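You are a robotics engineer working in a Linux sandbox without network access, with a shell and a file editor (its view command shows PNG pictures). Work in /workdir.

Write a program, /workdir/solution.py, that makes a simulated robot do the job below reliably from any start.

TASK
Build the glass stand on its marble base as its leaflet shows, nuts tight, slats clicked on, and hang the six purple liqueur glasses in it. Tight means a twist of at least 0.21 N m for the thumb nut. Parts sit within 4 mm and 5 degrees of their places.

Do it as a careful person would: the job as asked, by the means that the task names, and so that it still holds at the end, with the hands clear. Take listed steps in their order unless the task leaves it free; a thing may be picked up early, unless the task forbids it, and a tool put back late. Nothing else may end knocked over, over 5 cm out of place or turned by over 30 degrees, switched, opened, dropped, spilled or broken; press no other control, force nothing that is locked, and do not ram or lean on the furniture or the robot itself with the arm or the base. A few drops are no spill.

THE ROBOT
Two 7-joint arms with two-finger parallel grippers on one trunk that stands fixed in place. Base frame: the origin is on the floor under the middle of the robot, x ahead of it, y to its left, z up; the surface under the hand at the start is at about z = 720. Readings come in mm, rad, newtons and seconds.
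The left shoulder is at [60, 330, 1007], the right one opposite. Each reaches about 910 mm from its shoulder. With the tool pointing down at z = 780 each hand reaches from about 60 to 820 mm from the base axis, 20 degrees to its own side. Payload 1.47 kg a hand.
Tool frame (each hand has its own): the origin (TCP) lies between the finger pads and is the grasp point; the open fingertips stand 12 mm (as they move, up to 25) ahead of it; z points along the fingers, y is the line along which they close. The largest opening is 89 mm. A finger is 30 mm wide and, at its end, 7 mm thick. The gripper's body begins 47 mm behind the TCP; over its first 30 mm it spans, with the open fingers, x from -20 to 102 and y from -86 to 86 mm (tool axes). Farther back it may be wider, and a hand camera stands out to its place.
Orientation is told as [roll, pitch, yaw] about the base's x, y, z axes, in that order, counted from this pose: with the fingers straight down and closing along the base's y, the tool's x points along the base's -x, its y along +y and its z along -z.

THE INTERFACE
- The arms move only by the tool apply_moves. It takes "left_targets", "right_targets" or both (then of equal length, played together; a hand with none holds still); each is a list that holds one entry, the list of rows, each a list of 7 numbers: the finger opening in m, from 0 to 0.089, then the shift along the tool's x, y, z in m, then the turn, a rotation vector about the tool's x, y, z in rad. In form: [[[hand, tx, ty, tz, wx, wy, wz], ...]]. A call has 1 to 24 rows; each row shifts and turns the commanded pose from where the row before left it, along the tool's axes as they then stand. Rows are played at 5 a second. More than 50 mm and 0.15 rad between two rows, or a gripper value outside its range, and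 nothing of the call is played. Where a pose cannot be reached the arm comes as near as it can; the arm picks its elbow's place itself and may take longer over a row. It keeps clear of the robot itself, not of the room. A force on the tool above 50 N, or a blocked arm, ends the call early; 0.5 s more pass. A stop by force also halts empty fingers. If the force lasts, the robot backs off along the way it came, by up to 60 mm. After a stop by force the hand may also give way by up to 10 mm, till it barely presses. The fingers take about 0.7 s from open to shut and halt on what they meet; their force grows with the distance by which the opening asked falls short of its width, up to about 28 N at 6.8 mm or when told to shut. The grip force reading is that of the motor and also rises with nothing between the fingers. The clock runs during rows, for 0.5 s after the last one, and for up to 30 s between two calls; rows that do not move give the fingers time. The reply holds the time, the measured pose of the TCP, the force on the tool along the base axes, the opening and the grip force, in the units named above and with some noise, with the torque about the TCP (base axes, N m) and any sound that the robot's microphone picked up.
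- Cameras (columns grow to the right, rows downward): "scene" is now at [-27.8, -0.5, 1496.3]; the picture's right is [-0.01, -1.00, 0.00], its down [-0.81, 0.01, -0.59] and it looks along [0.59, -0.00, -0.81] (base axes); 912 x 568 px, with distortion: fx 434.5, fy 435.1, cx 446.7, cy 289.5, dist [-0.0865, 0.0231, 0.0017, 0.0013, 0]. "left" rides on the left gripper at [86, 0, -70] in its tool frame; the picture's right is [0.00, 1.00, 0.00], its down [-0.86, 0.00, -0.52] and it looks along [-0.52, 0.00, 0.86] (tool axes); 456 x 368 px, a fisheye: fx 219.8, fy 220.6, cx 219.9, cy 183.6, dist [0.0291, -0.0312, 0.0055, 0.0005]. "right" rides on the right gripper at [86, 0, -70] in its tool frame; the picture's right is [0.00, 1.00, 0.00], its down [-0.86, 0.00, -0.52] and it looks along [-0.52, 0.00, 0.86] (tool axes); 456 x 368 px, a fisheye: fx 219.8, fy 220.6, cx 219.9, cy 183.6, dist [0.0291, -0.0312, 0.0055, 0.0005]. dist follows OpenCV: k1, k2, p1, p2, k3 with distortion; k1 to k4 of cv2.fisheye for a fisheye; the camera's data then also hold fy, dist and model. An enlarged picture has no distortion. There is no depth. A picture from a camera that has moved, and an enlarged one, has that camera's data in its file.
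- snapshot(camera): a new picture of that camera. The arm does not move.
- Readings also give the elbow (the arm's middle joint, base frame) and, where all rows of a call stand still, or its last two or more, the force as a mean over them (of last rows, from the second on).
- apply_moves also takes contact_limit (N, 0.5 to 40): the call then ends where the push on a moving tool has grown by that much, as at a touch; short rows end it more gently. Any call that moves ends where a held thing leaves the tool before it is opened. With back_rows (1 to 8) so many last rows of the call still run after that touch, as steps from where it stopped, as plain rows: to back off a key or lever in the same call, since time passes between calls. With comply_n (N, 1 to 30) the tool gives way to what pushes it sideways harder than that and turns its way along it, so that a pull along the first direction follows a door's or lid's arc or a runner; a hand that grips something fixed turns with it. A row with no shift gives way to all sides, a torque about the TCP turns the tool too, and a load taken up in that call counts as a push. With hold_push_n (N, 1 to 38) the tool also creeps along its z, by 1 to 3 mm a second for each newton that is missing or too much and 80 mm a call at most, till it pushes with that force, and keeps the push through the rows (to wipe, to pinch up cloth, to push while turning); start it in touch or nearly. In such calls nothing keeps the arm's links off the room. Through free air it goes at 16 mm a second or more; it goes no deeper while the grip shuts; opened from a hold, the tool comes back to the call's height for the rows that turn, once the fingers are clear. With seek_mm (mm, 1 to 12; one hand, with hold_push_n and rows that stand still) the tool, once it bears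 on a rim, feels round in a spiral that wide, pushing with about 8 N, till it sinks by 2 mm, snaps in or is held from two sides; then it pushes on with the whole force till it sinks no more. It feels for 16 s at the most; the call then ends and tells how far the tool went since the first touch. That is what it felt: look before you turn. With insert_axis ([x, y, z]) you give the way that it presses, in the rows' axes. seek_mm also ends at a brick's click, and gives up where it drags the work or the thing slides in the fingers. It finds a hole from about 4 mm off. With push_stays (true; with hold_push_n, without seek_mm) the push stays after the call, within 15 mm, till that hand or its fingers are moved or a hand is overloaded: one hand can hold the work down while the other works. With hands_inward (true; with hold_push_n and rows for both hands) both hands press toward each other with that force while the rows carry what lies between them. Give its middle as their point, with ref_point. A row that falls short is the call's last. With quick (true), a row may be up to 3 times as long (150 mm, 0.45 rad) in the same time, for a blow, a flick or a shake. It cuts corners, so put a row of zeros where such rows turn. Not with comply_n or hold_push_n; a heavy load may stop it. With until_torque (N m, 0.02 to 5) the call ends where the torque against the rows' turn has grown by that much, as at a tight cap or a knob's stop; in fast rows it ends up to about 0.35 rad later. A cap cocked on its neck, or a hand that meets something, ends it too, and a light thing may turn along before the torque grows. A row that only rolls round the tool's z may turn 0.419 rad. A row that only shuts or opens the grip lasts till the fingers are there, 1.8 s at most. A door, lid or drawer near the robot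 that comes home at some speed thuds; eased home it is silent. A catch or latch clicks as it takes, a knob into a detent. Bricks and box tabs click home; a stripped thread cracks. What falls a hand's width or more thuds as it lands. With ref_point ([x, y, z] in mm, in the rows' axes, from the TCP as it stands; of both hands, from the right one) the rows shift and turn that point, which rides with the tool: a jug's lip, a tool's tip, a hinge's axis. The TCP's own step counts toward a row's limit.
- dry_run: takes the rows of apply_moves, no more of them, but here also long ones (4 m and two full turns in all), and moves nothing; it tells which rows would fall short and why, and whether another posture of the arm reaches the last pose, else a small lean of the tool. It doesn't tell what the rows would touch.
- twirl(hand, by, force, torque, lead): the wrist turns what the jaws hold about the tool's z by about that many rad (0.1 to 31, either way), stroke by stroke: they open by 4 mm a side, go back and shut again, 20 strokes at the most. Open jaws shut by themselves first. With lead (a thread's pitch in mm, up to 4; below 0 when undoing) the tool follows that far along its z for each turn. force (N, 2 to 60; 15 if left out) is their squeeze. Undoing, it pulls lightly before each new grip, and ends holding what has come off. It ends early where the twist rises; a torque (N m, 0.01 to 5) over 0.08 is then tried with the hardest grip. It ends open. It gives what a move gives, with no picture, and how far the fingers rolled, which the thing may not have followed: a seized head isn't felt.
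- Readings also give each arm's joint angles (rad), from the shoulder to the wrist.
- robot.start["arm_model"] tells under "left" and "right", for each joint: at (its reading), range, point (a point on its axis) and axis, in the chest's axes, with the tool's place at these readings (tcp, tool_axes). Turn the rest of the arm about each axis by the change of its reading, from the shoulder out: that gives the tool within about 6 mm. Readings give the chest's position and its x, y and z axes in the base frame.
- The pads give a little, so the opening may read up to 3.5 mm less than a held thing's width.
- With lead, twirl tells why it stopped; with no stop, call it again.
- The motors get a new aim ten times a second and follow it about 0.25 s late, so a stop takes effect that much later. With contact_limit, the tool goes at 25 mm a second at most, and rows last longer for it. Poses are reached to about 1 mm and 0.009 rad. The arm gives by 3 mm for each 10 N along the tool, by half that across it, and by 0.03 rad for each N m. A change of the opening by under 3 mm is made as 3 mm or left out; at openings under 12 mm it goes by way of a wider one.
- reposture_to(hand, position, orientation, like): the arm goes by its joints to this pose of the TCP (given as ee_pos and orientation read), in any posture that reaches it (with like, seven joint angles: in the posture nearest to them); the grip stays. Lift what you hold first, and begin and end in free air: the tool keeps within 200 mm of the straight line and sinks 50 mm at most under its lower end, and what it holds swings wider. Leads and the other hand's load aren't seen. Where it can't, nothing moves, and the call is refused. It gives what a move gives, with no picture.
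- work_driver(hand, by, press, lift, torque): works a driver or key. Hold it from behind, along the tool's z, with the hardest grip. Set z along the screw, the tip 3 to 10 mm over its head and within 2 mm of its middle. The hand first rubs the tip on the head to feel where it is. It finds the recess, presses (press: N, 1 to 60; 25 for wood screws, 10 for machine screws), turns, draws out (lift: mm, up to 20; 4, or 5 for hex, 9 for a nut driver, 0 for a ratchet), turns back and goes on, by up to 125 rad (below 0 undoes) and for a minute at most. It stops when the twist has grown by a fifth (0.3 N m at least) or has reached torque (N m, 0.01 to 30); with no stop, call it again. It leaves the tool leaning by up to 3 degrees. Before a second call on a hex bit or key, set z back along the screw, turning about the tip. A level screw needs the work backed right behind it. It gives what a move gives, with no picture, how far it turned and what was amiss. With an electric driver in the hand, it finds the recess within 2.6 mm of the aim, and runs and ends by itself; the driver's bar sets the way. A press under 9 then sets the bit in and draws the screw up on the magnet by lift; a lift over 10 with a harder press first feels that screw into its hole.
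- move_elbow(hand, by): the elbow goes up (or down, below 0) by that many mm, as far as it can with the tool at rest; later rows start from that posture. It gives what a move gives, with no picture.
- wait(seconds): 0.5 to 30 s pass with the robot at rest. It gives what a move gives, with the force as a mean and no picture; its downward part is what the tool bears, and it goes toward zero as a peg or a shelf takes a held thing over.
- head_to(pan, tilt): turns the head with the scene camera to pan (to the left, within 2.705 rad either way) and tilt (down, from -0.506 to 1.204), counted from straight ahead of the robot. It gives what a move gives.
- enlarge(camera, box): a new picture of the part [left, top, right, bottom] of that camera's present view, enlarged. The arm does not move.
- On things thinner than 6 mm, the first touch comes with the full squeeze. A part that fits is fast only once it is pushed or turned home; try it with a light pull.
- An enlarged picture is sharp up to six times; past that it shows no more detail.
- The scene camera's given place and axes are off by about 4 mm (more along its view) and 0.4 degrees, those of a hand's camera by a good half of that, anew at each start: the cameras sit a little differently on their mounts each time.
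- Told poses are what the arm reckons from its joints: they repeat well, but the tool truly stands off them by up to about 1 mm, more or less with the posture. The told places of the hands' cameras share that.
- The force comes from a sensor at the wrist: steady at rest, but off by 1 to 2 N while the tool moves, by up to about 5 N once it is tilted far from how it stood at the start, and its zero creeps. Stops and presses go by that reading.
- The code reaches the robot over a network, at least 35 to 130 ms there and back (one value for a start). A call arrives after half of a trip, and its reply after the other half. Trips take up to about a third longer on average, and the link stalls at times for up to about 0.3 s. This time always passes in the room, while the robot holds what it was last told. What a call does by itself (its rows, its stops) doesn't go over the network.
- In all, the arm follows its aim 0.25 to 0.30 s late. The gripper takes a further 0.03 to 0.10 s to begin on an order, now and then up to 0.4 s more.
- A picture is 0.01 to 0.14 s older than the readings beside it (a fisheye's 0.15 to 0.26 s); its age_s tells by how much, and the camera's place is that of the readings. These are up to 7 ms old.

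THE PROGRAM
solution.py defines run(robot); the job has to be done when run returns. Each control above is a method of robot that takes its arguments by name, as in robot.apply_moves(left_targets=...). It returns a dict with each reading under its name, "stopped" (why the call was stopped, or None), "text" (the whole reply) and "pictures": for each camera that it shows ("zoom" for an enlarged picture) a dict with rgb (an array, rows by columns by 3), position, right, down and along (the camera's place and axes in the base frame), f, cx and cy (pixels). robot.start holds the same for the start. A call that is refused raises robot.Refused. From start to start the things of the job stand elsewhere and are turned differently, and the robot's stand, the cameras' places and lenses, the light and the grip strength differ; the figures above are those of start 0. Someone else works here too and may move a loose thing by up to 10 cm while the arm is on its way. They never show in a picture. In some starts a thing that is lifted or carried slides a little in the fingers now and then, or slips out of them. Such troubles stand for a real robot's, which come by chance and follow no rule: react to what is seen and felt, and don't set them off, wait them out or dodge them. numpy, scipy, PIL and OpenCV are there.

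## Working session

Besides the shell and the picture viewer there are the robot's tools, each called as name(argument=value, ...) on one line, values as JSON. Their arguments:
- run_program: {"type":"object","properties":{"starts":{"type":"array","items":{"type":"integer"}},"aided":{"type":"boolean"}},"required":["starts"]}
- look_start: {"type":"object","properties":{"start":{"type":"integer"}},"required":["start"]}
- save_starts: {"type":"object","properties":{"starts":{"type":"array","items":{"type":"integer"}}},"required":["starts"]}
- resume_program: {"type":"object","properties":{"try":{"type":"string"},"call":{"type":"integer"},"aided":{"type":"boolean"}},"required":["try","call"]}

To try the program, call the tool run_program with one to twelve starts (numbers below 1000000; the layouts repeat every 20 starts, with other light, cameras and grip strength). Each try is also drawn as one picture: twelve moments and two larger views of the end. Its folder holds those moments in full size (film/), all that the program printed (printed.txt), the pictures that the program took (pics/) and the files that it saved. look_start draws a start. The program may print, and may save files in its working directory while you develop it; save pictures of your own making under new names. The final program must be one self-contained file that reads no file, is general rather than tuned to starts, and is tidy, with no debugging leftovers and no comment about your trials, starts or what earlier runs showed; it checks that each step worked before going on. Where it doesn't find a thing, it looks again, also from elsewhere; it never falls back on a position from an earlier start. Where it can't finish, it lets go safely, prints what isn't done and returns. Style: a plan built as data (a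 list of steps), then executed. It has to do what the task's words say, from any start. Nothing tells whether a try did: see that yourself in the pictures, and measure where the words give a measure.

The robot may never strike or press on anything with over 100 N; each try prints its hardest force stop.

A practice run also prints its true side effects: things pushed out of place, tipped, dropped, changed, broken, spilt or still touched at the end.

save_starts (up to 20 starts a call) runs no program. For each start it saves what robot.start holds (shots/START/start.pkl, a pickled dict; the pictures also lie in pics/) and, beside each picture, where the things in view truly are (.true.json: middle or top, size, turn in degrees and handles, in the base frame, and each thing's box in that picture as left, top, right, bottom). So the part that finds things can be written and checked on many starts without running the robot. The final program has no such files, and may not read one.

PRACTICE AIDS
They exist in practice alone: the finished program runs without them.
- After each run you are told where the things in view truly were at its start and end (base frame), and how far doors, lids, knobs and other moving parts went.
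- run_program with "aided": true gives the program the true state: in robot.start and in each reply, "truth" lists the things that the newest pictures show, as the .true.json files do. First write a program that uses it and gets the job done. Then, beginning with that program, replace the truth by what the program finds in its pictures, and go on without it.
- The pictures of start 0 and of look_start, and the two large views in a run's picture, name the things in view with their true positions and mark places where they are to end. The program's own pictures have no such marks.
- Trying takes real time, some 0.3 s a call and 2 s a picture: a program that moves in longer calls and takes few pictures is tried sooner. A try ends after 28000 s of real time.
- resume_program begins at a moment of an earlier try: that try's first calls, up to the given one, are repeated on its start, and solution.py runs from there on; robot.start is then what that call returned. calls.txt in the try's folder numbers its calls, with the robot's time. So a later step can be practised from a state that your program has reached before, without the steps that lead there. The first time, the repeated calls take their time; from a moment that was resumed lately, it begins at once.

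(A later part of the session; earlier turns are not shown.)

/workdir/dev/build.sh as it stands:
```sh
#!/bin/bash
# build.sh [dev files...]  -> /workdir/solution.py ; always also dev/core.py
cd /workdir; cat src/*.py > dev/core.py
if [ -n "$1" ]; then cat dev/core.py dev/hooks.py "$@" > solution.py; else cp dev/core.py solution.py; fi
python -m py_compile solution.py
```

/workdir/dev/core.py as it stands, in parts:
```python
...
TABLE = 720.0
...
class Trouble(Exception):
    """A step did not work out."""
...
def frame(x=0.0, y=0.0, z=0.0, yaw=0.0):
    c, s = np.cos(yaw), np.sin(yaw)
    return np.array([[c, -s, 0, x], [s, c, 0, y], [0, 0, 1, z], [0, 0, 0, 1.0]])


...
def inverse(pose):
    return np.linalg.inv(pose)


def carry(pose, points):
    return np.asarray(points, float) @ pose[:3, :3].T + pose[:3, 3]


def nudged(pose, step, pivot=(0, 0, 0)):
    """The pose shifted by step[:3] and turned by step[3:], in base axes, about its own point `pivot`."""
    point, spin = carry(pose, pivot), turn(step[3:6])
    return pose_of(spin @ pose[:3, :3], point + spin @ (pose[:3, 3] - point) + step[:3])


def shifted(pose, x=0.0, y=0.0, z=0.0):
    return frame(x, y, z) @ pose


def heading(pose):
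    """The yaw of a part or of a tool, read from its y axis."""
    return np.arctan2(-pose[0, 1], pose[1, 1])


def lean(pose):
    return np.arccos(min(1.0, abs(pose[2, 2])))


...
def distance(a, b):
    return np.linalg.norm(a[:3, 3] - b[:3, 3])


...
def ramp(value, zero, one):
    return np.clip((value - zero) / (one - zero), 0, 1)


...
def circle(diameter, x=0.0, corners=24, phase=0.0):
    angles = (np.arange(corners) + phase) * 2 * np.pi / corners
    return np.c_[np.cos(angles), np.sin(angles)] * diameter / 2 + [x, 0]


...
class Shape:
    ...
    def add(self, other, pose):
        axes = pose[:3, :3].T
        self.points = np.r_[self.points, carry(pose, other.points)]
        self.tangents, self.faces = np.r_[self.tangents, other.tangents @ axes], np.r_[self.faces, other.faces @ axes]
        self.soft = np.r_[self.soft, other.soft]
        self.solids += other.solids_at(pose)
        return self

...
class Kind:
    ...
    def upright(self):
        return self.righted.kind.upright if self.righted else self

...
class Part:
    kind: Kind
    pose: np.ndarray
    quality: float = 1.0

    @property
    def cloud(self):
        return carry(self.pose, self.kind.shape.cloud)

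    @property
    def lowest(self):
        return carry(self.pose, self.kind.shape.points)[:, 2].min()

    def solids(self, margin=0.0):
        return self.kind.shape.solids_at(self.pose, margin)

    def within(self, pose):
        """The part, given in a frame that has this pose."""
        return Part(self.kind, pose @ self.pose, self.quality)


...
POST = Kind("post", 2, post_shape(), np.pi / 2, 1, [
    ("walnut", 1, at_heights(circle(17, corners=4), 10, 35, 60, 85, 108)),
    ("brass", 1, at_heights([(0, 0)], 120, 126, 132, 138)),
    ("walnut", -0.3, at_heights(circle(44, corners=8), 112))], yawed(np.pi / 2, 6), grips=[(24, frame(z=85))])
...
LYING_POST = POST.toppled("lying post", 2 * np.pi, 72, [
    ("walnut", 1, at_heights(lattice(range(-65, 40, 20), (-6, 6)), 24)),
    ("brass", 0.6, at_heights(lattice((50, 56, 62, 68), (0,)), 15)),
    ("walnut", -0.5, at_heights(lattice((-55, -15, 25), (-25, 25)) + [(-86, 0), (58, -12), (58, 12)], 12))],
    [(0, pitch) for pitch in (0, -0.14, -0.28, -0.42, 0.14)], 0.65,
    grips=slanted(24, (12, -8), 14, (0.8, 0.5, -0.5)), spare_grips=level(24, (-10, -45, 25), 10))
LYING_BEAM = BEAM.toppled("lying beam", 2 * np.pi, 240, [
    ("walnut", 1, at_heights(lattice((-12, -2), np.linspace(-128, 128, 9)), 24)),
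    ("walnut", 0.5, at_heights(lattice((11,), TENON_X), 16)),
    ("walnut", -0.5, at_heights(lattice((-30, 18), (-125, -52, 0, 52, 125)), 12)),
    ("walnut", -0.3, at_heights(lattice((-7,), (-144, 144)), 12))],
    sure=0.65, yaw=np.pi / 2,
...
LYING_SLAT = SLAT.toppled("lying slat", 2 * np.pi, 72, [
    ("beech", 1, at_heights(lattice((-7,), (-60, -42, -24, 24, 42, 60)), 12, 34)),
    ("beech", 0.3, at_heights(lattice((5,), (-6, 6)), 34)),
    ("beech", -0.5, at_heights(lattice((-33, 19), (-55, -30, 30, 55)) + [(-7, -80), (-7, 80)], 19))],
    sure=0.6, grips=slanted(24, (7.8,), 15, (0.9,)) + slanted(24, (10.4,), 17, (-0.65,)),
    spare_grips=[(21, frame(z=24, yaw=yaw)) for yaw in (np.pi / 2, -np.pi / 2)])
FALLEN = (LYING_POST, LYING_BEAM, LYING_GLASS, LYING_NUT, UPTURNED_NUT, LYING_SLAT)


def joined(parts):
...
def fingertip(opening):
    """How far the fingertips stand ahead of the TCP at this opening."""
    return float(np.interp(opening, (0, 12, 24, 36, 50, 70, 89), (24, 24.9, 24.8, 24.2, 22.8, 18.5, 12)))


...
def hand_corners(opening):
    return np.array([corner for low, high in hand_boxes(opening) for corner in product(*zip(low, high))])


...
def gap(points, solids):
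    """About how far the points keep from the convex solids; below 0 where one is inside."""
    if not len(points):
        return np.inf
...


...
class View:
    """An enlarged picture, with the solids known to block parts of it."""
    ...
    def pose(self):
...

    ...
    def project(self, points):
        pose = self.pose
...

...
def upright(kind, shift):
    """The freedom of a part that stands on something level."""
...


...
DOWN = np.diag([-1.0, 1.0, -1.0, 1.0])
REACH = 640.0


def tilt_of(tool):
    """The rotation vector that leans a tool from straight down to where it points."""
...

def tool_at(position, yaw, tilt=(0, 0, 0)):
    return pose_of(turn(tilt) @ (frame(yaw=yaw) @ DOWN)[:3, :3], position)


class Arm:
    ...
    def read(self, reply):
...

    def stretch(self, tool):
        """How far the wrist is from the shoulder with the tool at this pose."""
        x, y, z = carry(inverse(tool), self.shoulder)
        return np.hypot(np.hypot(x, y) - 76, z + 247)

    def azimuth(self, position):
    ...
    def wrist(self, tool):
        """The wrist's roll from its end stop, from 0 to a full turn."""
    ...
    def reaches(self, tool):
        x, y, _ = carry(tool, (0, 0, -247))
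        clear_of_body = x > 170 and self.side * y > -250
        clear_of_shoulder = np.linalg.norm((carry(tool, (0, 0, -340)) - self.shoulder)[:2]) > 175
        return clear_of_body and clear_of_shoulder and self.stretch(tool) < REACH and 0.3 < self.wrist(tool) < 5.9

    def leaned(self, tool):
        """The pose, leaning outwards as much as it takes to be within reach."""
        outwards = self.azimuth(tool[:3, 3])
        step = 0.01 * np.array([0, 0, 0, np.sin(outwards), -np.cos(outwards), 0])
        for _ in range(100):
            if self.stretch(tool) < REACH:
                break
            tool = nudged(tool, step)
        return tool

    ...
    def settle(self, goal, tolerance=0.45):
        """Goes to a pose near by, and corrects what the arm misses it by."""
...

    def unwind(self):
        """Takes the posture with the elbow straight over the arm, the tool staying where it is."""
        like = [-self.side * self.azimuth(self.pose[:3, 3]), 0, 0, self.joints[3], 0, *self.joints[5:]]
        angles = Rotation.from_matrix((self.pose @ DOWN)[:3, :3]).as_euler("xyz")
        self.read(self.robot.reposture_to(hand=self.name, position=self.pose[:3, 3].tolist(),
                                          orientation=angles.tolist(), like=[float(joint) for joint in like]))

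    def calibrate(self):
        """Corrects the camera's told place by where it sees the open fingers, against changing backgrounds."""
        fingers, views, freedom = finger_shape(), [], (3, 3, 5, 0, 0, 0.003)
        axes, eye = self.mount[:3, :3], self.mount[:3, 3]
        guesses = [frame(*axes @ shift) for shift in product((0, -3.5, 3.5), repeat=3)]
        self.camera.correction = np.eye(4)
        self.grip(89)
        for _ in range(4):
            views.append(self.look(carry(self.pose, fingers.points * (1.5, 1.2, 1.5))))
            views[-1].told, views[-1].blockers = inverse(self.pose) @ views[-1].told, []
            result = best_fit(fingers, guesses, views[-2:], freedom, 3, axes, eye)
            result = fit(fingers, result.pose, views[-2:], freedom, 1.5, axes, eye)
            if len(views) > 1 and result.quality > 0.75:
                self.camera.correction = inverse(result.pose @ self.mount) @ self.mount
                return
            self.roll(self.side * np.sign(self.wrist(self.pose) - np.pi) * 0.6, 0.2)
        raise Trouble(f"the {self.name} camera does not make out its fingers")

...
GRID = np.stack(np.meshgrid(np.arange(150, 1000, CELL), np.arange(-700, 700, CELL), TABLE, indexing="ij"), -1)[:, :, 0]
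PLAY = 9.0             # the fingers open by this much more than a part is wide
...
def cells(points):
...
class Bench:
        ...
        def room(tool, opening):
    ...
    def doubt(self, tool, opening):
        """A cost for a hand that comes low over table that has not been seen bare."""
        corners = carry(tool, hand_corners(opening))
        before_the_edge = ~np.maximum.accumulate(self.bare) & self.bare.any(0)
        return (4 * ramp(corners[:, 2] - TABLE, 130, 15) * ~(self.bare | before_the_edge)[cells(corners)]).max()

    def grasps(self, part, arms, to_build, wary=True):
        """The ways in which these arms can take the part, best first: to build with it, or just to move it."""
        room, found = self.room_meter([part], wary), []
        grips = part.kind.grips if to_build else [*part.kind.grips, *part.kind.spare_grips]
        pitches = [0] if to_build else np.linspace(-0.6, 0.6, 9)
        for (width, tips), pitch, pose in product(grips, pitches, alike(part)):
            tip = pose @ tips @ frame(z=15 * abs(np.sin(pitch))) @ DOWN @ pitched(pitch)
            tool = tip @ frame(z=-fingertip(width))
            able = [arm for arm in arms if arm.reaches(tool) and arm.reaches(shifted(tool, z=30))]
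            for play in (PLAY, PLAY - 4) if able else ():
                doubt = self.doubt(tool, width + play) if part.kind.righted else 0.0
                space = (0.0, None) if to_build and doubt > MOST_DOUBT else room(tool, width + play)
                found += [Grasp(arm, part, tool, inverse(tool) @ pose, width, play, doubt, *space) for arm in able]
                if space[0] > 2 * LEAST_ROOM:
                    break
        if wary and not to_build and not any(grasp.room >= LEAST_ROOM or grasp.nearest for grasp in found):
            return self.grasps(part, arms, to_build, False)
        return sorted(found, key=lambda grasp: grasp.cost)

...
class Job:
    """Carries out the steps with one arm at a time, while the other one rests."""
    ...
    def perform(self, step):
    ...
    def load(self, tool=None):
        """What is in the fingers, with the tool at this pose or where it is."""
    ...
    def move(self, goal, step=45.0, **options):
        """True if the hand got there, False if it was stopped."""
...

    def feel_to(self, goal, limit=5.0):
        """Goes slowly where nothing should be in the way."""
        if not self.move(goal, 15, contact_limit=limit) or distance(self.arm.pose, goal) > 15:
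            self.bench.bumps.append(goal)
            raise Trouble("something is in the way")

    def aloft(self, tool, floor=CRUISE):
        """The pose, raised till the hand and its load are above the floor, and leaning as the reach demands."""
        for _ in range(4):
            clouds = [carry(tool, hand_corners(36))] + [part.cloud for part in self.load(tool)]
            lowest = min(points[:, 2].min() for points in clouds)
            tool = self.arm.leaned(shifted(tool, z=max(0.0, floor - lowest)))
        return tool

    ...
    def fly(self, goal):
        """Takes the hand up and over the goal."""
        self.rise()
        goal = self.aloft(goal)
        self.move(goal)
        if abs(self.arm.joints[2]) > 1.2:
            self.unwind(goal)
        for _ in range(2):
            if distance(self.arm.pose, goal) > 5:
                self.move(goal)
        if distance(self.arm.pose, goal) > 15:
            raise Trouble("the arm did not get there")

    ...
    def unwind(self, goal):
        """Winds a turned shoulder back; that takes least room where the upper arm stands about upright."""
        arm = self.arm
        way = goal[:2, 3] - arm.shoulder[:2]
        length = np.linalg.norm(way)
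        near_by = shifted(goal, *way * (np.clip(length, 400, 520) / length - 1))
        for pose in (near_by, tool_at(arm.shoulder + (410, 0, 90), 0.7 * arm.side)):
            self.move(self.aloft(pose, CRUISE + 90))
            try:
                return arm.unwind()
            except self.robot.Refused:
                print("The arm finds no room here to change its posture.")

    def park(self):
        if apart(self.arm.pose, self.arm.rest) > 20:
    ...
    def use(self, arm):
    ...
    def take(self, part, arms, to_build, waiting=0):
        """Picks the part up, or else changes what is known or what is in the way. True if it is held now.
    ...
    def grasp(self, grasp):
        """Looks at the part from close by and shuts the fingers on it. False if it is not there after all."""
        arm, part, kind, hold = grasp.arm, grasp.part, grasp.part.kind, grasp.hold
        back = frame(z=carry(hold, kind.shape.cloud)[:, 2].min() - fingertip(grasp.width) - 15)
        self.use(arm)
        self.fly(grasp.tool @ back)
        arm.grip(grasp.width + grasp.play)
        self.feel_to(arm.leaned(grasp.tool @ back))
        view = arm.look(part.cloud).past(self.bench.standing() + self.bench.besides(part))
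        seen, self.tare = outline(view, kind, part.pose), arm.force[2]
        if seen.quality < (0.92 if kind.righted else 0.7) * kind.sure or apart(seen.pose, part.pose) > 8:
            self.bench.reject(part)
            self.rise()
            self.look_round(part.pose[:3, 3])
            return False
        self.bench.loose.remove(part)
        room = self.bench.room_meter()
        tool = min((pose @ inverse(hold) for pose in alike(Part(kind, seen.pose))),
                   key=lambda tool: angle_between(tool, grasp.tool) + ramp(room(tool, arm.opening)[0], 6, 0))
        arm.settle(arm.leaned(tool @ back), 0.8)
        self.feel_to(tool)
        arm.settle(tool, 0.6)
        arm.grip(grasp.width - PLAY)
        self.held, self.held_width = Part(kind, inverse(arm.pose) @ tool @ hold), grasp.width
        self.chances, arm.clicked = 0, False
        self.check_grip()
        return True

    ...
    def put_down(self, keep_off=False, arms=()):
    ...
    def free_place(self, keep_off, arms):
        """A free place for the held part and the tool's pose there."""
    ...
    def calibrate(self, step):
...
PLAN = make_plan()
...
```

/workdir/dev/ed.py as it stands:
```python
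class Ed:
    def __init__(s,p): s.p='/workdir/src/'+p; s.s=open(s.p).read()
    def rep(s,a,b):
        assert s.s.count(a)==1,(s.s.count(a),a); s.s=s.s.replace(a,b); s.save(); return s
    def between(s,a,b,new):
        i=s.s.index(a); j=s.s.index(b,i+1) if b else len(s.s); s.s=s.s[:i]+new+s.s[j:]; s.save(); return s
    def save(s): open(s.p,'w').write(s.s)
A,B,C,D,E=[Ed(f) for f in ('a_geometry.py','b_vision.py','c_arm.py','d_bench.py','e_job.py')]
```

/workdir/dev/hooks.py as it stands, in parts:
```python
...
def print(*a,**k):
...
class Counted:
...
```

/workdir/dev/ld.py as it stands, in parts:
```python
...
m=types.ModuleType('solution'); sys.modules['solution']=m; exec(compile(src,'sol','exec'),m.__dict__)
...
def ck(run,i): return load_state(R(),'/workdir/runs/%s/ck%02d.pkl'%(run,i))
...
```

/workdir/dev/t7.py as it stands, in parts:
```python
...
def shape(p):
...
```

```bash
cd /workdir/dev; for s in 343 345 350; do echo == $s; W=130 ./lf.sh 044_start$s 4 4 'p|lp|lg' | grep -v -E 'close|LODGED' | head -22; done; python mo.py 4 44/343:42,43,54,55 44/345:34,35 44/347:30,31 44/350:43,44
```

```text
== 343
STEP 4 stand the near post in its socket  call 103 t 210 real 624
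   upd d29 lp(581,301)90 p(259,390)66
   grasp left post (259.1 389.6|0.058) tool (259.1 389.6 829.8|0 0 1.629) room 123.4 play 9 wrist 1.34
   upd d32 lp(581,301)90
   grasped False w 32.9
   upd d33 lp(584,301)95*
   SET ASIDE lying post (583.7 301.4|1.169)
   upd d35 lp(583,305)92*
   upd d36 lp(584,304)90*
   grasp left lying post (583.6 304.4|1.175) tool (566.2 262.8 754.8|0 0 -1.966) room 28.1 play 9 wrist 4.45
   hold  (45.0 0.2 34.5|-.007 .003 3.137) -> (44.8 0.3 35.7|-.007 -.021 3.138) q0.80 d38
   upd d39
   hold  (44.8 0.3 35.7|-.007 -.021 3.138) -> (44.9 0.1 35.3|-.007 -.021 3.138) q0.76 d40
      #160  cont=2.5 [371.0, 217.1, 755.3] F [-0.1, -0.3, 0.2] w 23.9 | row 7 (left hand): TOUCH |
   put down  (370.3 217.0 800.4|0.020 -.020 -2.621)
   upd d41 lp(407,238)91*
   upd d42 lp(408,239)98*
   grasp left lying post (408.1 238.5|0.522) tool (411.5 240.4 755.8|-0.249 0.433 0.522) room 12.7 play 9 wrist 0.77
      #178  cont=5.0 [414.7, 242.3, 760.3] F [-0.4, -0.5, 0.7] w 33.1 | row 4 (left hand): TOUCH |
   grasped something is in the way w 33.1
Trying to stand the near post in its socket: something is in the way.
   upd d46 lp(469,233)98*
== 345
STEP 4 stand the near post in its socket  call 107 t 207 real 652
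   SEARCH post
   upd d29 lp^(533,294)77*
   upd d30 lp^(536,296)85*
   upd d31 lp^(535,293)81*
   grasp left lying post (534.6 292.9 745.8|0.413 -.075 1.335) tool (532.9 282.0 780.0|-.073 .043 1.335) room 21.7 play 9 wrist 1.
   hold  (-13.6 0.2 32.9|-.006 -0.501 -.002) -> (-13.1 -0.2 31.6|-.005 -0.475 -.004) q0.95 d33
   upd d34
   hold  (56.1 -0.4 53.9|0.002 1.096 -.004) -> (54.7 -0.4 57.0|0.003 1.058 -.005) q0.89 d35
      #150  cont=5.0 [590.6, 203.6, 808.0] F [0.2, 0.2, -0.5] w 23.9 | row 12 (left hand): TOUCH |
   put down something is in the way (590.6 203.6 808.0|-1.056 .002 -1.572)
Trying to stand the near post in its socket: something is in the way.
   hold  (54.7 -0.4 57.0|0.003 1.058 -.005) -> (54.8 -0.1 57.0|0.003 1.059 -.005) q0.91 d42
      #167  cont=2.5 [350.2, 102.2, 795.2] F [-0.2, 1.1, 0.1] w 23.9 | row 8 (left hand): TOUCH |
   put down  (349.8 142.2 816.7|-1.063 .003 -1.576)
   upd d44 p(350,83)95*
   grasp left post (350.4 82.9|-.023) tool (350.4 82.9 829.8|0 0 -.023) room 45.4 play 9 wrist 0.68
   hold  (-0.1 -0.2 109.1|-.003 0 -.008) -> (0.8 -0.3 109.4|0.001 .011 -.008) q0.91 d47
      #203   [350.6, 83.3, 1014.4] F [0.0, 0.3, -0.3] w 26.9 |  | heard: thud
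DROP post rise at [350.  82. 905.] stand [-182.   81.  185.]
Trying to stand the near post in its socket: the post slipped out of the fingers.
   upd d50 lp(368,-29)89*
== 350
STEP 4 stand the near post in its socket  call 125 t 275 real 1313
   SET ASIDE lying post (648.5 217.6|0.006)
   upd d33 lg(517,122)86* lg(676,26)93 lp(649,219)98*
   grasp left lying post (649.2 218.8|0.009) tool (604.2 218.4 754.8|0 0 -3.133) room 15.4 play 9 wrist 3.35
   hold  (45.4 0.2 34.8|-.003 0 3.142) -> (45.3 0.1 34.7|-.003 -.001 3.141) q0.83 d36
   upd d37 lg(517,122)86 lg(676,26)93
   hold  (45.3 0.1 34.7|-.003 -.001 3.141) -> (45.1 0.2 34.6|-.003 -.001 -3.142) q0.78 d38
      #161  cont=2.5 [432.5, 220.7, 754.6] F [-0.5, -0.3, 0.5] w 24.1 | row 7 (left hand): TOUCH |
   put down  (431.9 220.7 799.9|0 0 -1.047)
   upd d39 lg(516,121)78* lg(676,26)93 lp(412,259)99*
   upd d40 lg(516,121)78 lg(676,26)93 lp(411,258)97*
   grasp left lying post (411.3 258.4|2.092) tool (399.4 279.1 755.8|-0.434 -0.249 2.092) room 38.5 play 5 wrist 2.24
   hold  (3.6 0.1 42.9|0.005 -0.503 .002) -> (4.2 0.2 41.7|0.005 -0.497 .004) q0.97 d42
   upd d43 lg(512,126)68* lg(676,26)93
   hold  (72.9 0.4 65.5|-.002 1.074 .004) -> (72.7 0.4 67.2|-.003 1.064 .004) q0.86 d44
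      #187  cont=5.0 [399.4, 303.4, 855.3] F [-1.3, 0.3, -0.6] w 24.1 | row 11 (left hand): TOUCH |
   put down something is in the way (399.4 303.4 855.3|-1.065 -.002 -1.567)
Trying to stand the near post in its socket: something is in the way.
   upd d47 lg(679,27)95* lg(518,124)85*
   upd d48 lg(677,27)94* lg(517,123)84*
   upd d49 lg(678,27)95* lg(517,123)83*
CAPPED
```

View /tmp/m.png

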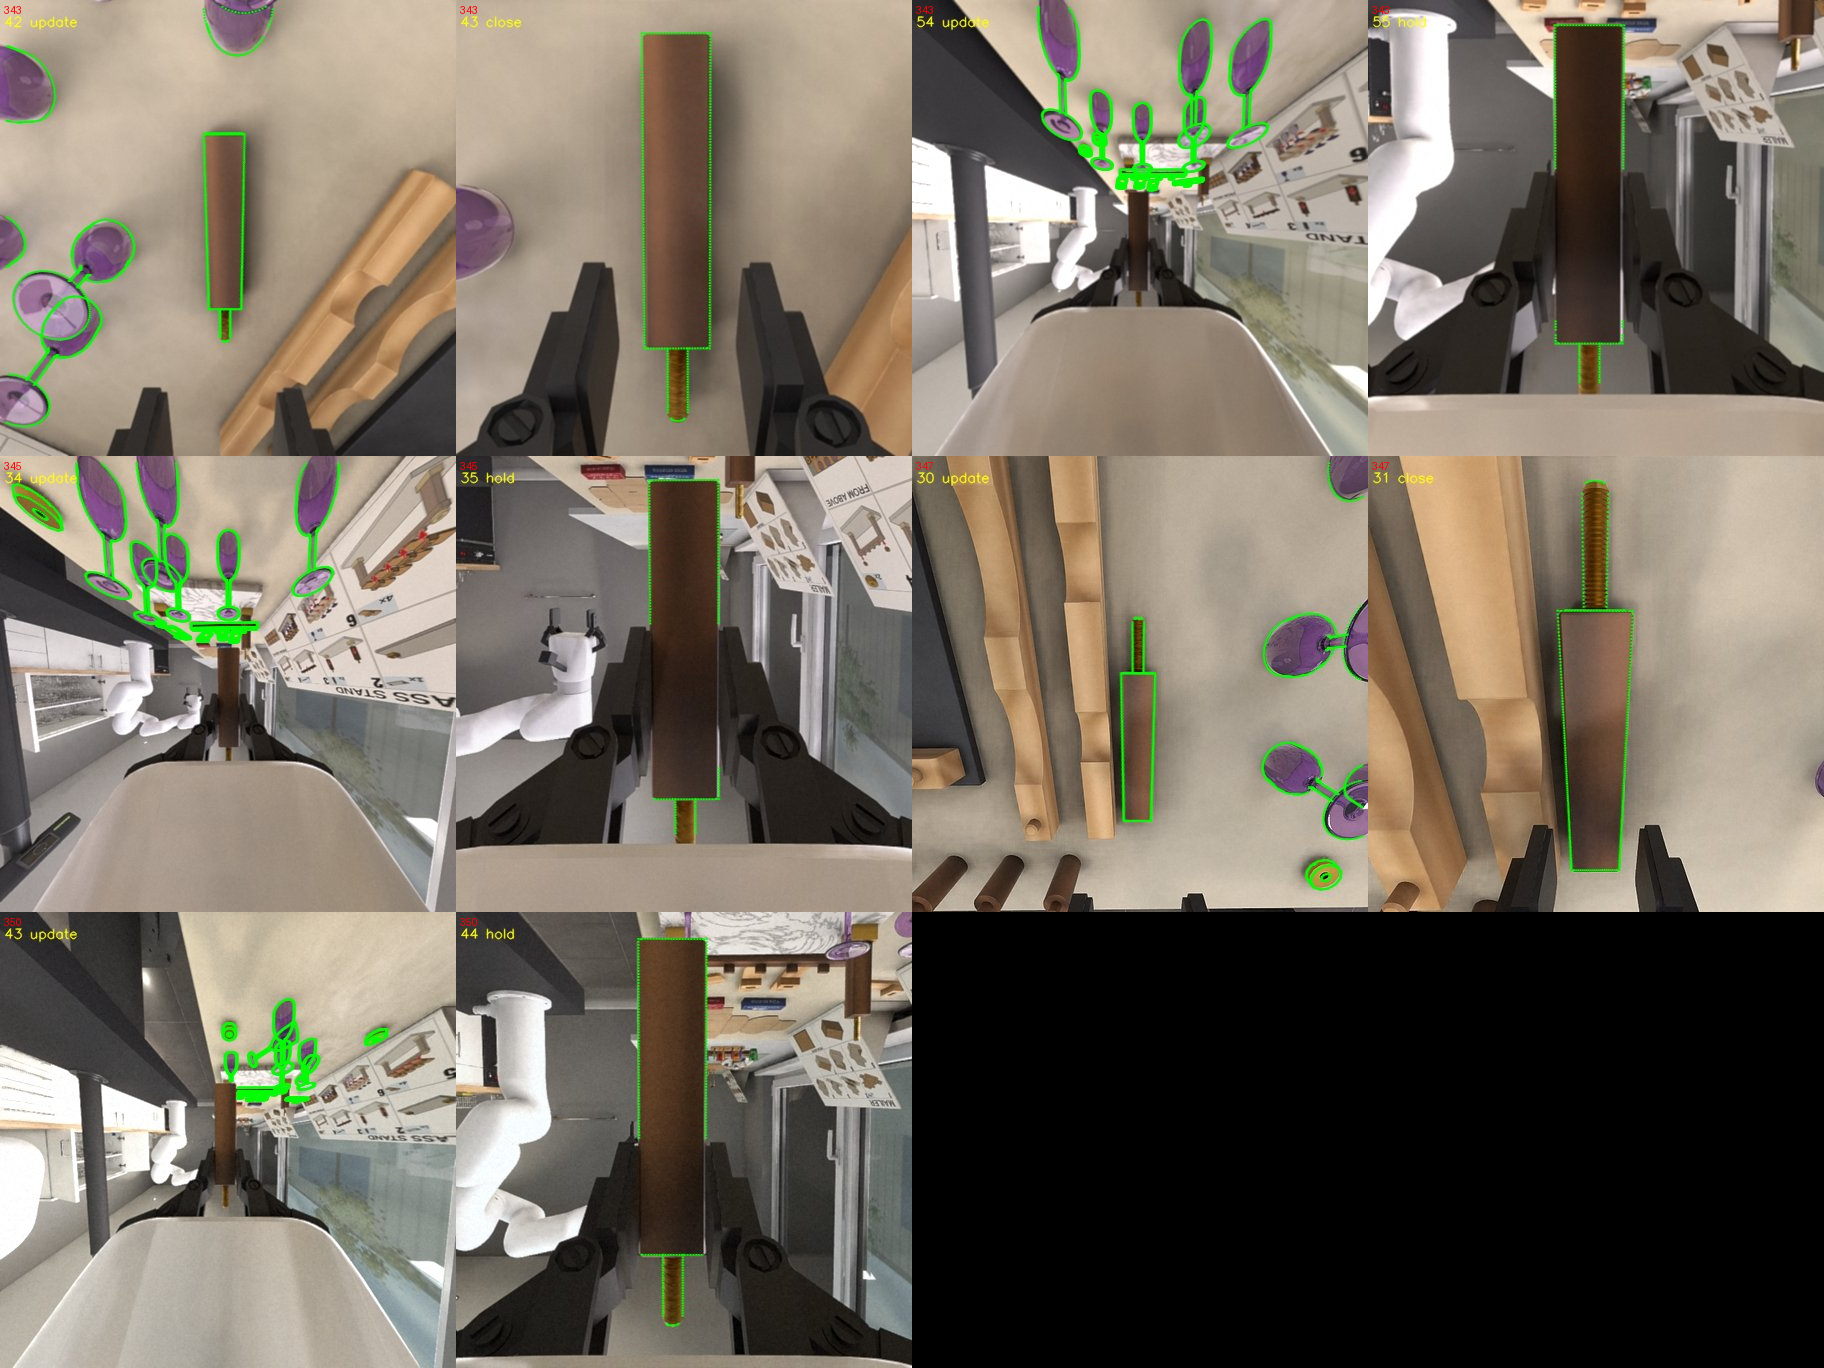

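```bash
cd /workdir/dev; cat > t51.py <<'EOF'
from vw import *
import sys
ims=[]
for s,t in ((343,tool_at((380.2,204.7,809),-1.57,(-1.06,0,0))),(345,tool_at((590.6,203.6,808),-1.572,(-1.056,0,0))),(350,tool_at((399.4,303.4,855.3),-1.567,(-1.065,0,0)))):
    run='044_start%d'%s; job=ck(run,4); b=job.bench
    f=sorted(glob.glob('/workdir/runs/%s/pics/*_zoom.png'%run))
    for g in f:
        pic=json.load(open(g[:-3]+'json'))
        if pic['position'][2]>1400: break
    pic['rgb']=np.asarray(Image.open(g).convert('RGB')); v=View(pic,job.scene)
    px=v.project(GRID).astype(np.float32); o=cv2.remap(v.rgb,cv2.resize(px[...,0],None,fx=3,fy=3),cv2.resize(px[...,1],None,fx=3,fy=3),1).astype(float)
    up=lambda m: np.kron(m,np.ones((3,3)))>0
    edge=~np.maximum.accumulate(b.bare)&b.bare.any(0)
    o[up(b.bare)]*=(.7,1.15,.7); o[up(edge)]=o[up(edge)]*(.7,.7,1)+(0,0,70)
    o=o.clip(0,255).astype(np.uint8)
    for c in carry(t,hand_corners(33)):
        if c[2]<TABLE+80: i,j=cells(c); cv2.circle(o,(int(j*3+1),int(i*3+1)),2,(255,0,0),-1)
    print(s,b.doubt(t,33)); ims.append(o[:390,200:800][::-1,::-1])
Image.fromarray(np.hstack(ims)).save('/tmp/m.png')
EOF
python t51.py
```

```text
343 0.6974671604925788
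345 0.7107049034973898
350 0.0
```

View /tmp/m.png

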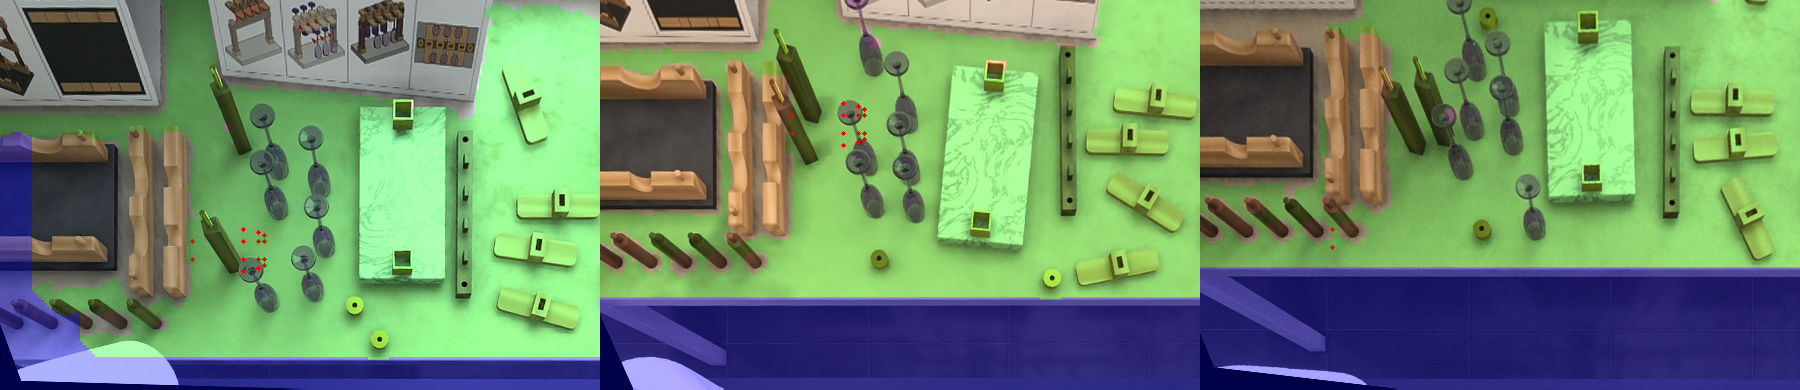

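```bash
cd /workdir; awk '/#220/{f=1} f' runs/044_start343/log.txt | grep -v -E '^   update|locate' | sed 's/left hand out of reach, approached as far as the arm can: //; s/(1 is at the shoulder)//' | cut -c1-330 | head -24
```

```text
      #220  cont=5.0 [380.2, 204.7, 809.0] F [-0.9, -1.0, -0.8] w 23.9 | row 12 (left hand): TOUCH | 
   put down something is in the way (380.2 204.7 809.0|-1.061 -.004 -1.565)
Trying to stand the near post in its socket: something is in the way.
      #233 REFUSED reposture_to it found no way there; nothing moved [1.1828298144432454, 0.0, 0.0, 2.274, 0.0, -0.607, 0.754] [250.1, -135.7, 1071.2]
The arm finds no room here to change its posture.
      #234   [400.7, 184.1, 1086.7] F [-0.5, -0.2, -1.0] w 23.9 |  | row 23 (row 23: joint 6, 7 at its end ; short by 6.0 mm and 0.035 rad)
      #235   [400.5, 184.3, 1085.6] F [-0.4, -0.2, -1.2] w 23.9 |  | row 1 (row 1: joint 6, 7 at its end ; short by 15.0 mm and 0.122 rad)
      #236 REFUSED reposture_to it found no way there; nothing moved [0.4041377903906992, 0.0, 0.0, 1.738, 0.0, -1.653, -3.065] [400.5, 184.3, 1085.6]
The arm finds no room here to change its posture.
   hold  (55.0 -0.1 57.6|-.001 1.063 .002) -> (55.1 0.1 57.6|-.002 1.064 .004) q0.88 d62
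      #243  cont=2.5 [250.0, -137.0, 795.7] F [-0.9, -0.7, -0.1] w 23.9 | row 8 (left hand): TOUCH | 
   put down  (250.1 -96.9 816.9|-1.062 .003 -1.574)
      #248   [310.2, 338.9, 1015.1] F [-0.4, -0.3, -0.4] w 33.1 |  | row 2 (row 2: joint 6, 7 at its end ; short by 19.0 mm and 0.087 rad)
      #249   [310.3, 338.7, 1014.1] F [-0.6, -0.3, -0.4] w 33.1 |  | row 1 (row 1: joint 6, 7 at its end ; short by 21.0 mm and 0.105 rad)
      #250   [310.3, 338.7, 1014.1] F [-0.3, -0.3, -0.3] w 33.1 |  | row 1 (row 1: joint 6, 7 at its end ; short by 21.0 mm and 0.105 rad)
   LODGED 0 (-94.4 -122.5 165.6|0.003 .003 -1.562) q0.87 d[63]
Trying to stand the near post in its socket: the arm did not get there.
      #251   [309.0, 338.6, 1014.1] F [-0.3, -0.2, -0.5] w 33.1 |  | row 1 (row 1: joint 6, 7 at its end ; short by 21.0 mm and 0.105 rad)
      #252   [309.0, 338.6, 1013.2] F [-0.6, -0.3, -0.5] w 33.1 |  | row 1 (row 1: joint 6, 7 at its end ; short by 21.0 mm and 0.105 rad)
      #253   [309.0, 338.6, 1013.2] F [-0.3, -0.3, -0.3] w 33.1 |  | row 1 (row 1: joint 6, 7 at its end ; short by 21.0 mm and 0.105 rad)
Trying to stand the near post in its socket: the arm did not get there.
      #254   [308.7, 338.4, 1012.7] F [-0.1, -0.4, -0.2] w 33.1 |  | row 1 (row 1: joint 6, 7 at its end ; short by 21.0 mm and 0.105 rad)
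      #255   [308.6, 338.3, 1012.7] F [-0.4, -0.4, -0.5] w 33.1 |  | row 1 (row 1: joint 6, 7 at its end ; short by 21.0 mm and 0.105 rad)
      #256   [307.5, 338.5, 1011.3] F [-0.7, -0.4, -0.4] w 33.1 |  | row 1 (row 1: joint 6, 7 at its end ; short by 21.0 mm and 0.105 rad)
```

```bash
cd /workdir; mkdir -p data/src044; cp src/*.py data/src044/; grep -l 'joint [56]' runs/0[34]*/log.txt | tr '\n' ' '; cat runs/03[69]*/log.txt runs/041*/log.txt | grep '^   joints' | tr -d '[]' | awk '{a=($7<0?-$7:$7); if(a>m)m=a; if(n==""||$8<n)n=$8} END{print "\nmax|j5|",m,"min j6",n}'
cat > /tmp/e.py <<'EOF'
from ed import *
D.rep('''        before_the_edge = ~np.maximum.accumulate(self.bare) & self.bare.any(0)
        return (4 * ramp(corners[:, 2] - TABLE, 130, 15) * ~(self.bare | before_the_edge)[cells(corners)]).max()
''','''        edges = np.linspace(corners[::2], corners[1::2], 20)
        before_the_table = ~np.maximum.accumulate(self.bare) & self.bare.any(0)
        unknown = ndimage.binary_dilation(~(self.bare | before_the_table))
        return (4 * ramp(edges[..., 2] - TABLE, 180, 15) * unknown[cells(edges)]).max()
''')
C.between('''    def unwind(self):''','''    def calibrate(self):''','''    def unwind(self, swing):
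        """Takes the posture with the elbow straight over the arm; the tool swings outwards by this much."""
        outwards = self.azimuth(self.pose[:3, 3])
        tool = nudged(self.pose, swing * lean_toward(outwards), WRIST)
        like = [-self.side * outwards, 0, 0, self.joints[3], 0, 1.2 - swing, self.wrist(tool) - np.pi]
        angles = Rotation.from_matrix((tool @ DOWN)[:3, :3]).as_euler("xyz")
        self.read(self.robot.reposture_to(hand=self.name, position=tool[:3, 3].tolist(),
                                          orientation=angles.tolist(), like=[float(joint) for joint in like]))

''')
C.rep('''        outwards = self.azimuth(tool[:3, 3])
        step = 0.01 * np.array([0, 0, 0, np.sin(outwards), -np.cos(outwards), 0])
''','''        step = 0.01 * lean_toward(self.azimuth(tool[:3, 3]))
''')
C.rep('''def tool_at(''','''def lean_toward(azimuth):
    """The step, for each rad, that makes an upright tool point that way."""
    return np.array([0, 0, 0, np.sin(azimuth), -np.cos(azimuth), 0])


def tool_at(''')
C.rep("REACH = 640.0\n","WRIST = (0.0, 0.0, -247.0)   # in the tool frame\nREACH = 640.0\n")
C.rep("z + 247)","z - WRIST[2])")
C.rep("carry(tool, (0, 0, -247))","carry(tool, WRIST)")
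E.rep('''        if abs(self.arm.joints[2]) > 1.2:
''','''        if abs(self.arm.joints[2]) > 1.2 or lean(goal) < 0.3 and abs(self.arm.joints[4]) > 1.8:
''')
E.rep('''        """Winds a turned shoulder back; that takes least room where the upper arm stands about upright."""''',
'''        """Winds a turned shoulder or wrist back; that takes least room where the upper arm stands about upright."""''')
E.rep('''            try:
                return arm.unwind()
            except self.robot.Refused:
                print("The arm finds no room here to change its posture.")
''','''            try:
                return arm.unwind(float(lean(arm.pose) < 0.3 and abs(arm.joints[4]) > 1.8))
            except self.robot.Refused:
                print("The arm finds no room here to change its posture.")
''')
EOF
cd dev; PYTHONPATH=. python /tmp/e.py; cat > t52.py <<'EOF'
from vw import *
import sys
seen=set()
for f in sorted(glob.glob('/workdir/runs/041*/ck04.pkl')+glob.glob('/workdir/runs/039*/ck04.pkl')):
    run=f.split('/')[-2]; n=int(run[9:])%20
    if n in seen: continue
    seen.add(n); job=ck(run,4); b=job.bench; b.former=[]; b.loose=[p for p in b.loose if p.kind is not POST]; out=[]
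    for arm in job.arms:
        job.arm=arm; arm.pose=tool_at((450,250*arm.side,1000),0)
        for w,tips in LYING_POST.grips[:3]:
            tool=tips@DOWN@frame(z=-fingertip(w)); job.held=LYING_POST.righted.within(inverse(tool)); job.held_width=w
            try: job.free_place(False,job.arms); out.append('y')
            except Trouble: out.append('-')
    print(n,''.join(out),end='; ',flush=True)
EOF
cd ..; dev/build.sh dev/none.py; cd dev; time python t52.py
```

```text
runs/032_start145/log.txt runs/032_start146/log.txt runs/044_start343/log.txt 
max|j5| 1.02 min j6 0.83
12 yyyyyy; 13 yyyyyy; 14 yyyyyy; 15 yyyyyy; 16 yyyyyy; 17 yyyyyy; 18 yyyyyy; 19 yyyyyy; 0 yyyyyy; 5 yyyyyy; 10 yyyyyy; 1 yyyyyy; 2 yyyyyy; 3 yyyyyy; 4 yyyyyy; 6 yyyyyy; 7 yyyyyy; 8 yyyyyy; 9 yyyyyy; 11 yyyyyy; 
real	0m22.983s
user	0m22.899s
sys	0m0.132s
```

```bash
cd /workdir; cat > /tmp/e.py <<'EOF'
from ed import *
C.rep('''    def unwind(self, swing):
        """Takes the posture with the elbow straight over the arm; the tool swings outwards by this much."""
        outwards = self.azimuth(self.pose[:3, 3])
''','''    def unwind(self):
        """Takes the posture with the elbow straight over the arm. To turn the forearm back, the tool swings out."""
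        outwards, swing = self.azimuth(self.pose[:3, 3]), float(self.flipped)
''')
C.rep('''    def stretch(self, tool):''','''    @property
    def flipped(self):
        """Whether the forearm is turned over although the tool points down."""
        return lean(self.pose) < 0.3 and abs(self.joints[4]) > 1.8

    def stretch(self, tool):''')
E.rep("or lean(goal) < 0.3 and abs(self.arm.joints[4]) > 1.8:","or self.arm.flipped:")
E.rep("arm.unwind(float(lean(arm.pose) < 0.3 and abs(arm.joints[4]) > 1.8))","arm.unwind()")
E.rep("a turned shoulder or wrist back;","a turned shoulder or forearm back;")
E.between('''    def feel_to(self''','''    def aloft(''','''    def feel_to(self, goal, limit=5.0, slack=0.0):
        """Goes slowly where nothing should be in the way. False after a touch within `slack` of the goal."""
        arrived = self.move(goal, 15, contact_limit=limit)
        if distance(self.arm.pose, goal) > (15 if arrived else slack):
            self.bench.bumps.append(goal)
            raise Trouble("something is in the way")
        return arrived

''')
E.rep('''        back = frame(z=carry(hold, kind.shape.cloud)[:, 2].min() - fingertip(grasp.width) - 15)
''','''        depth = fingertip(grasp.width) - carry(hold, kind.shape.cloud)[:, 2].min()
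        back = frame(z=-depth - 15)
''')
E.rep('''        self.feel_to(tool)
        arm.settle(tool, 0.6)
''','''        if self.feel_to(tool, slack=depth - 2.5 if kind in BARS and lean(hold) < 0.2 else 0.0):
            arm.settle(tool, 0.6)
''')
A.rep('''UPTURNED_NUT, LYING_SLAT)
''','''UPTURNED_NUT, LYING_SLAT)
BARS = (LYING_POST, LYING_BEAM)   # these can be pinched near the top, with a finger resting on what they lie against
''')
D.rep('''            for play in (PLAY, PLAY - 4) if able else ():
''','''            raised = shifted(tool, z=part.kind.height - tips[2, 3]) if part.kind in BARS and not wary else tool
            for play in (PLAY, PLAY - 4) if able else ():
''')
D.rep("else room(tool, width + play)","else room(raised, width + play)")
EOF
cd dev; PYTHONPATH=. python /tmp/e.py; cd ..; awk 'length>120' src/*.py
cat > dev/x1.py <<'EOF'
def run(robot):
    robot=Counted(robot); job=Job(robot)
    for step in PLAN[:2]: job.perform(step)
    b=job.bench; arm=job.arm; J=lambda t:print('J',t,np.array(job.arm.joints))
    # wrist flip and recovery
    for t in (tool_at((380,205,1000),-1.565,(-1.06,0,0)),arm.rest,tool_at((400,-30,940),-.1),tool_at((250,-137,1000),-1.574,(-1.06,0,0)),tool_at((310,330,1015),.5),arm.rest):
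        try: job.fly(t)
        except Trouble as e: print('T',e)
        J('')
    # lay a post against the slab's left side, then let the job fetch it
    post=min((p for p in b.loose if p.kind is POST),key=lambda p:-p.quality)
    job.take(post,[arm],True); job.put_down()
    post=b.loose[-1]; yaw=heading(b.stand)
    for side in (1,-1):
      for x in (-60,0,60):
        place=Part(LYING_POST,b.stand@frame(x,side*83.5,0,np.pi))
        print('gap',side,x,min(gap(place.cloud,p.solids()) for p in b.loose if p is not post))
EOF
sed -i '/# lay a post/,$d' dev/x1.py; dev/build.sh dev/x1.py
```

```text
(no output)
```

run_program(starts=[343])

```text
start 343: the program ran to its end; ended at 72 s after 30 calls; force stops 0; side effects: none; picture: runs/045_start343/film.png
truly, at the start (base frame, mm): 
truly, at the end (base frame, mm): 
J  [-0.18 -0.36 -0.07  2.56  1.    1.45  0.92]
J  [ 0.1  -0.67 -0.45  2.38 -0.28  1.39 -2.06]
J  [ 0.81  0.12  0.    1.98 -0.    1.05 -2.43]
J  [ 0.97 -0.25  0.16  2.48  1.86  0.42  1.05]
J  [ 0.94 -1.06 -0.6   2.52 -0.51  1.59 -2.04]
J  [ 0.64 -0.95 -0.77  2.35 -0.6   1.58 -1.72]
```

```bash
cd /workdir; cat > dev/x1.py <<'EOF'
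def run(robot):
    robot=Counted(robot); job=Job(robot)
    for job.arm in job.arms: job.park()
    for arm in job.arms:
      job.use(arm)
      for way in (1,-1):
        p=np.array((520,200*arm.side,1000)); az=arm.azimuth(p); yaw=az+arm.side*(2.4 if way>0 else 3.9)
        job.fly(tool_at(p,yaw)); arm.unwind()
        for tilt in (1.25*lean_toward(az),1.25*lean_toward(az+way*.7),.6*lean_toward(az+way*1.5)):
            job.move(tool_at(p,yaw,tilt[3:]))
        print('before',np.array(arm.joints))
        for t in (tool_at(p,yaw),arm.rest):
            try: job.fly(t)
            except Trouble as e: print('T',e)
            print('J',np.array(arm.joints))
EOF
dev/build.sh dev/x1.py
```

```text
(no output)
```

run_program(starts=[343])

```text
start 343: the program ran to its end; ended at 107 s after 47 calls; force stops 0; side effects: none; picture: runs/046_start343/film.png
truly, at the start (base frame, mm): 
truly, at the end (base frame, mm): 
before [-0.01  0.73  1.    1.46  1.99 -1.65 -3.06]
J [-0.07  0.75  1.08  1.46  2.   -1.65 -3.06]
T the arm did not get there
J [-0.25  0.76  1.27  1.61  1.97 -1.66 -3.06]
before [ 0.58  0.73 -1.02  1.48 -1.98 -1.65  3.06]
J [ 0.64  0.75 -1.1   1.48 -1.98 -1.65  3.06]
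J [-0.04 -0.63 -0.36  2.38 -0.22  1.37 -2.12]
before [-0.08  0.62  0.1   1.24 -2.61 -1.44  2.  ]
J [-0.73  0.    1.01  1.94 -0.01  1.19 -0.73]
J [-0.7  -0.58  0.16  2.38  0.09  1.34 -2.43]
before [ 0.43  0.62  0.24  1.27  2.44 -1.49 -1.88]
J [ 1.26  0.01 -0.99  1.94  0.01  1.19  0.74]
J [ 0.99 -1.25 -0.83  2.3  -0.81  1.85 -1.46]
```

```bash
cd /workdir; sed 's/hand out of reach, approached as far as the arm can: //; s/(1 is at the shoulder)//; s/F \[[^]]*\] w [0-9.]*//; s/\([0-9]\.[0-9][0-9]\)[0-9]*/\1/g' runs/046_start343/log.txt | cut -c1-170 | head -42
```

```text
      #4 reposture_to  [519.5, 200.5, 1000.5]  |  | 
   UNWIND [ 520.  200. 1000.] [-0.23  0.01  0.51  1.93 -0.01  1.2  -0.74] -> [-0.23  0.01  0.51  1.93 -0.01  1.2  -0.74]
      #7   [519.9, 200.0, 999.1]  |  | left row 7 (row 7: joint 6, 7 at its end ; short by 1.0 mm and 0.08 rad)
before [-0.01  0.73  1.    1.46  1.99 -1.65 -3.06]
      #8   [517.6, 200.5, 997.3]  |  | left row 1 (row 1: joint 6, 7 at its end ; short by 2.0 mm and 0.07 rad)
J [-0.07  0.75  1.08  1.46  2.   -1.65 -3.06]
      #9   [510.7, 209.5, 997.7]  |  | left row 1 (row 1: joint 6, 7 at its end ; short by 22.0 mm and 0.08 rad)
      #10   [506.7, 214.4, 996.7]  |  | left row 1 (row 1: joint 6, 7 at its end ; short by 27.0 mm and 0.10 rad)
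      #11   [502.9, 218.8, 996.6]  |  | left row 1 (row 1: joint 6, 7 at its end ; short by 26.0 mm and 0.10 rad)
T the arm did not get there
J [-0.25  0.76  1.27  1.61  1.97 -1.66 -3.06]
      #14 reposture_to  [721.0, 144.1, 1130.4]  |  | 
   UNWIND [ 721.  144. 1130.] [-0.23  0.79  1.11  1.12  2.46 -1.6  -1.96] -> [ 0.98  0.22 -0.71  1.85  0.55  0.15  0.32]
      #16 reposture_to  [519.3, 199.6, 1000.7]  |  | 
   UNWIND [ 519.  200. 1001.] [ 1.18  0.01 -0.9   1.94  0.01  1.19  0.76] -> [ 1.18  0.01 -0.9   1.94  0.01  1.2   0.76]
      #19   [519.3, 199.7, 998.8]  |  | left row 7 (row 7: joint 6, 7 at its end ; short by 1.0 mm and 0.10 rad)
before [ 0.58  0.73 -1.02  1.48 -1.98 -1.65  3.06]
      #20   [517.9, 200.4, 997.7]  |  | left row 1 (row 1: joint 6, 7 at its end ; short by 2.0 mm and 0.07 rad)
J [ 0.64  0.75 -1.1   1.48 -1.98 -1.65  3.06]
      #23 reposture_to  [592.1, 624.1, 1141.8]  |  | 
   UNWIND [ 592.  624. 1142.] [ 0.33  0.48 -1.22  1.56 -2.69 -1.43  0.38] -> [ 0.04 -0.12 -0.55  2.16 -0.27  0.1  -2.13]
J [-0.04 -0.63 -0.36  2.38 -0.22  1.37 -2.12]
      #26 reposture_to  [519.7, -200.4, 1001.8]  |  | 
   UNWIND [ 520. -200. 1002.] [ 0.79  0.01 -0.52  1.94  0.01  1.2  -0.75] -> [ 0.79  0.01 -0.52  1.94  0.01  1.2  -0.75]
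before [-0.08  0.62  0.1   1.24 -2.61 -1.44  2.  ]
      #32 reposture_to  [720.6, -144.6, 1131.5]  |  | 
   UNWIND [ 721. -145. 1132.] [ 0.41  0.59 -0.25  1.09 -3.   -1.48  2.31] -> [-0.48  0.22  0.77  1.86 -0.57  0.14 -0.3 ]
J [-0.73  0.    1.01  1.94 -0.01  1.19 -0.73]
J [-0.7  -0.58  0.16  2.38  0.09  1.34 -2.43]
      #37 reposture_to  [519.5, -200.7, 1019.3]  |  | 
   UNWIND [ 520. -201. 1019.] [-1.41 -0.41  1.47  1.87  0.42  1.33  0.43] -> [ 0.12 -0.    0.15  1.89  0.    1.25  0.75]
      #39 reposture_to  [519.9, -199.6, 1000.2]  |  | 
   UNWIND [ 520. -200. 1000.] [0.12 0.01 0.16 1.94 0.   1.2  0.76] -> [0.12 0.01 0.16 1.94 0.   1.2  0.76]
before [ 0.43  0.62  0.24  1.27  2.44 -1.49 -1.88]
      #45 reposture_to  [719.8, -144.6, 1132.3]  |  | 
   UNWIND [ 720. -145. 1132.] [ 0.04  0.62  0.45  1.09  2.88 -1.49 -2.22] -> [ 1.03  0.22 -0.77  1.85  0.56  0.15  0.33]
J [ 1.26  0.01 -0.99  1.94  0.01  1.19  0.74]
J [ 0.99 -1.25 -0.83  2.3  -0.81  1.85 -1.46]
```

```bash
cd /workdir; cat > /tmp/e.py <<'EOF'
from ed import *
C.rep('''        """Whether the forearm is turned over although the tool points down."""
        return lean(self.pose) < 0.3 and abs(self.joints[4]) > 1.8
''','''        """Whether the forearm is turned over, with the wrist bent backwards."""
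        return abs(self.joints[4]) > 1.6 and self.joints[5] < 0
''')
C.rep('''        outwards, swing = self.azimuth(self.pose[:3, 3]), float(self.flipped)
''','''        outwards = self.azimuth(self.pose[:3, 3])
        swing = 1 - lean_toward(outwards)[3:] @ tilt_of(self.pose) if self.flipped else 0
''')
C.rep("0, 1.2 - swing, self.wrist","0, 1, self.wrist")
EOF
cd dev; PYTHONPATH=. python /tmp/e.py; cd ..; dev/build.sh dev/x1.py
```

```text
(no output)
```

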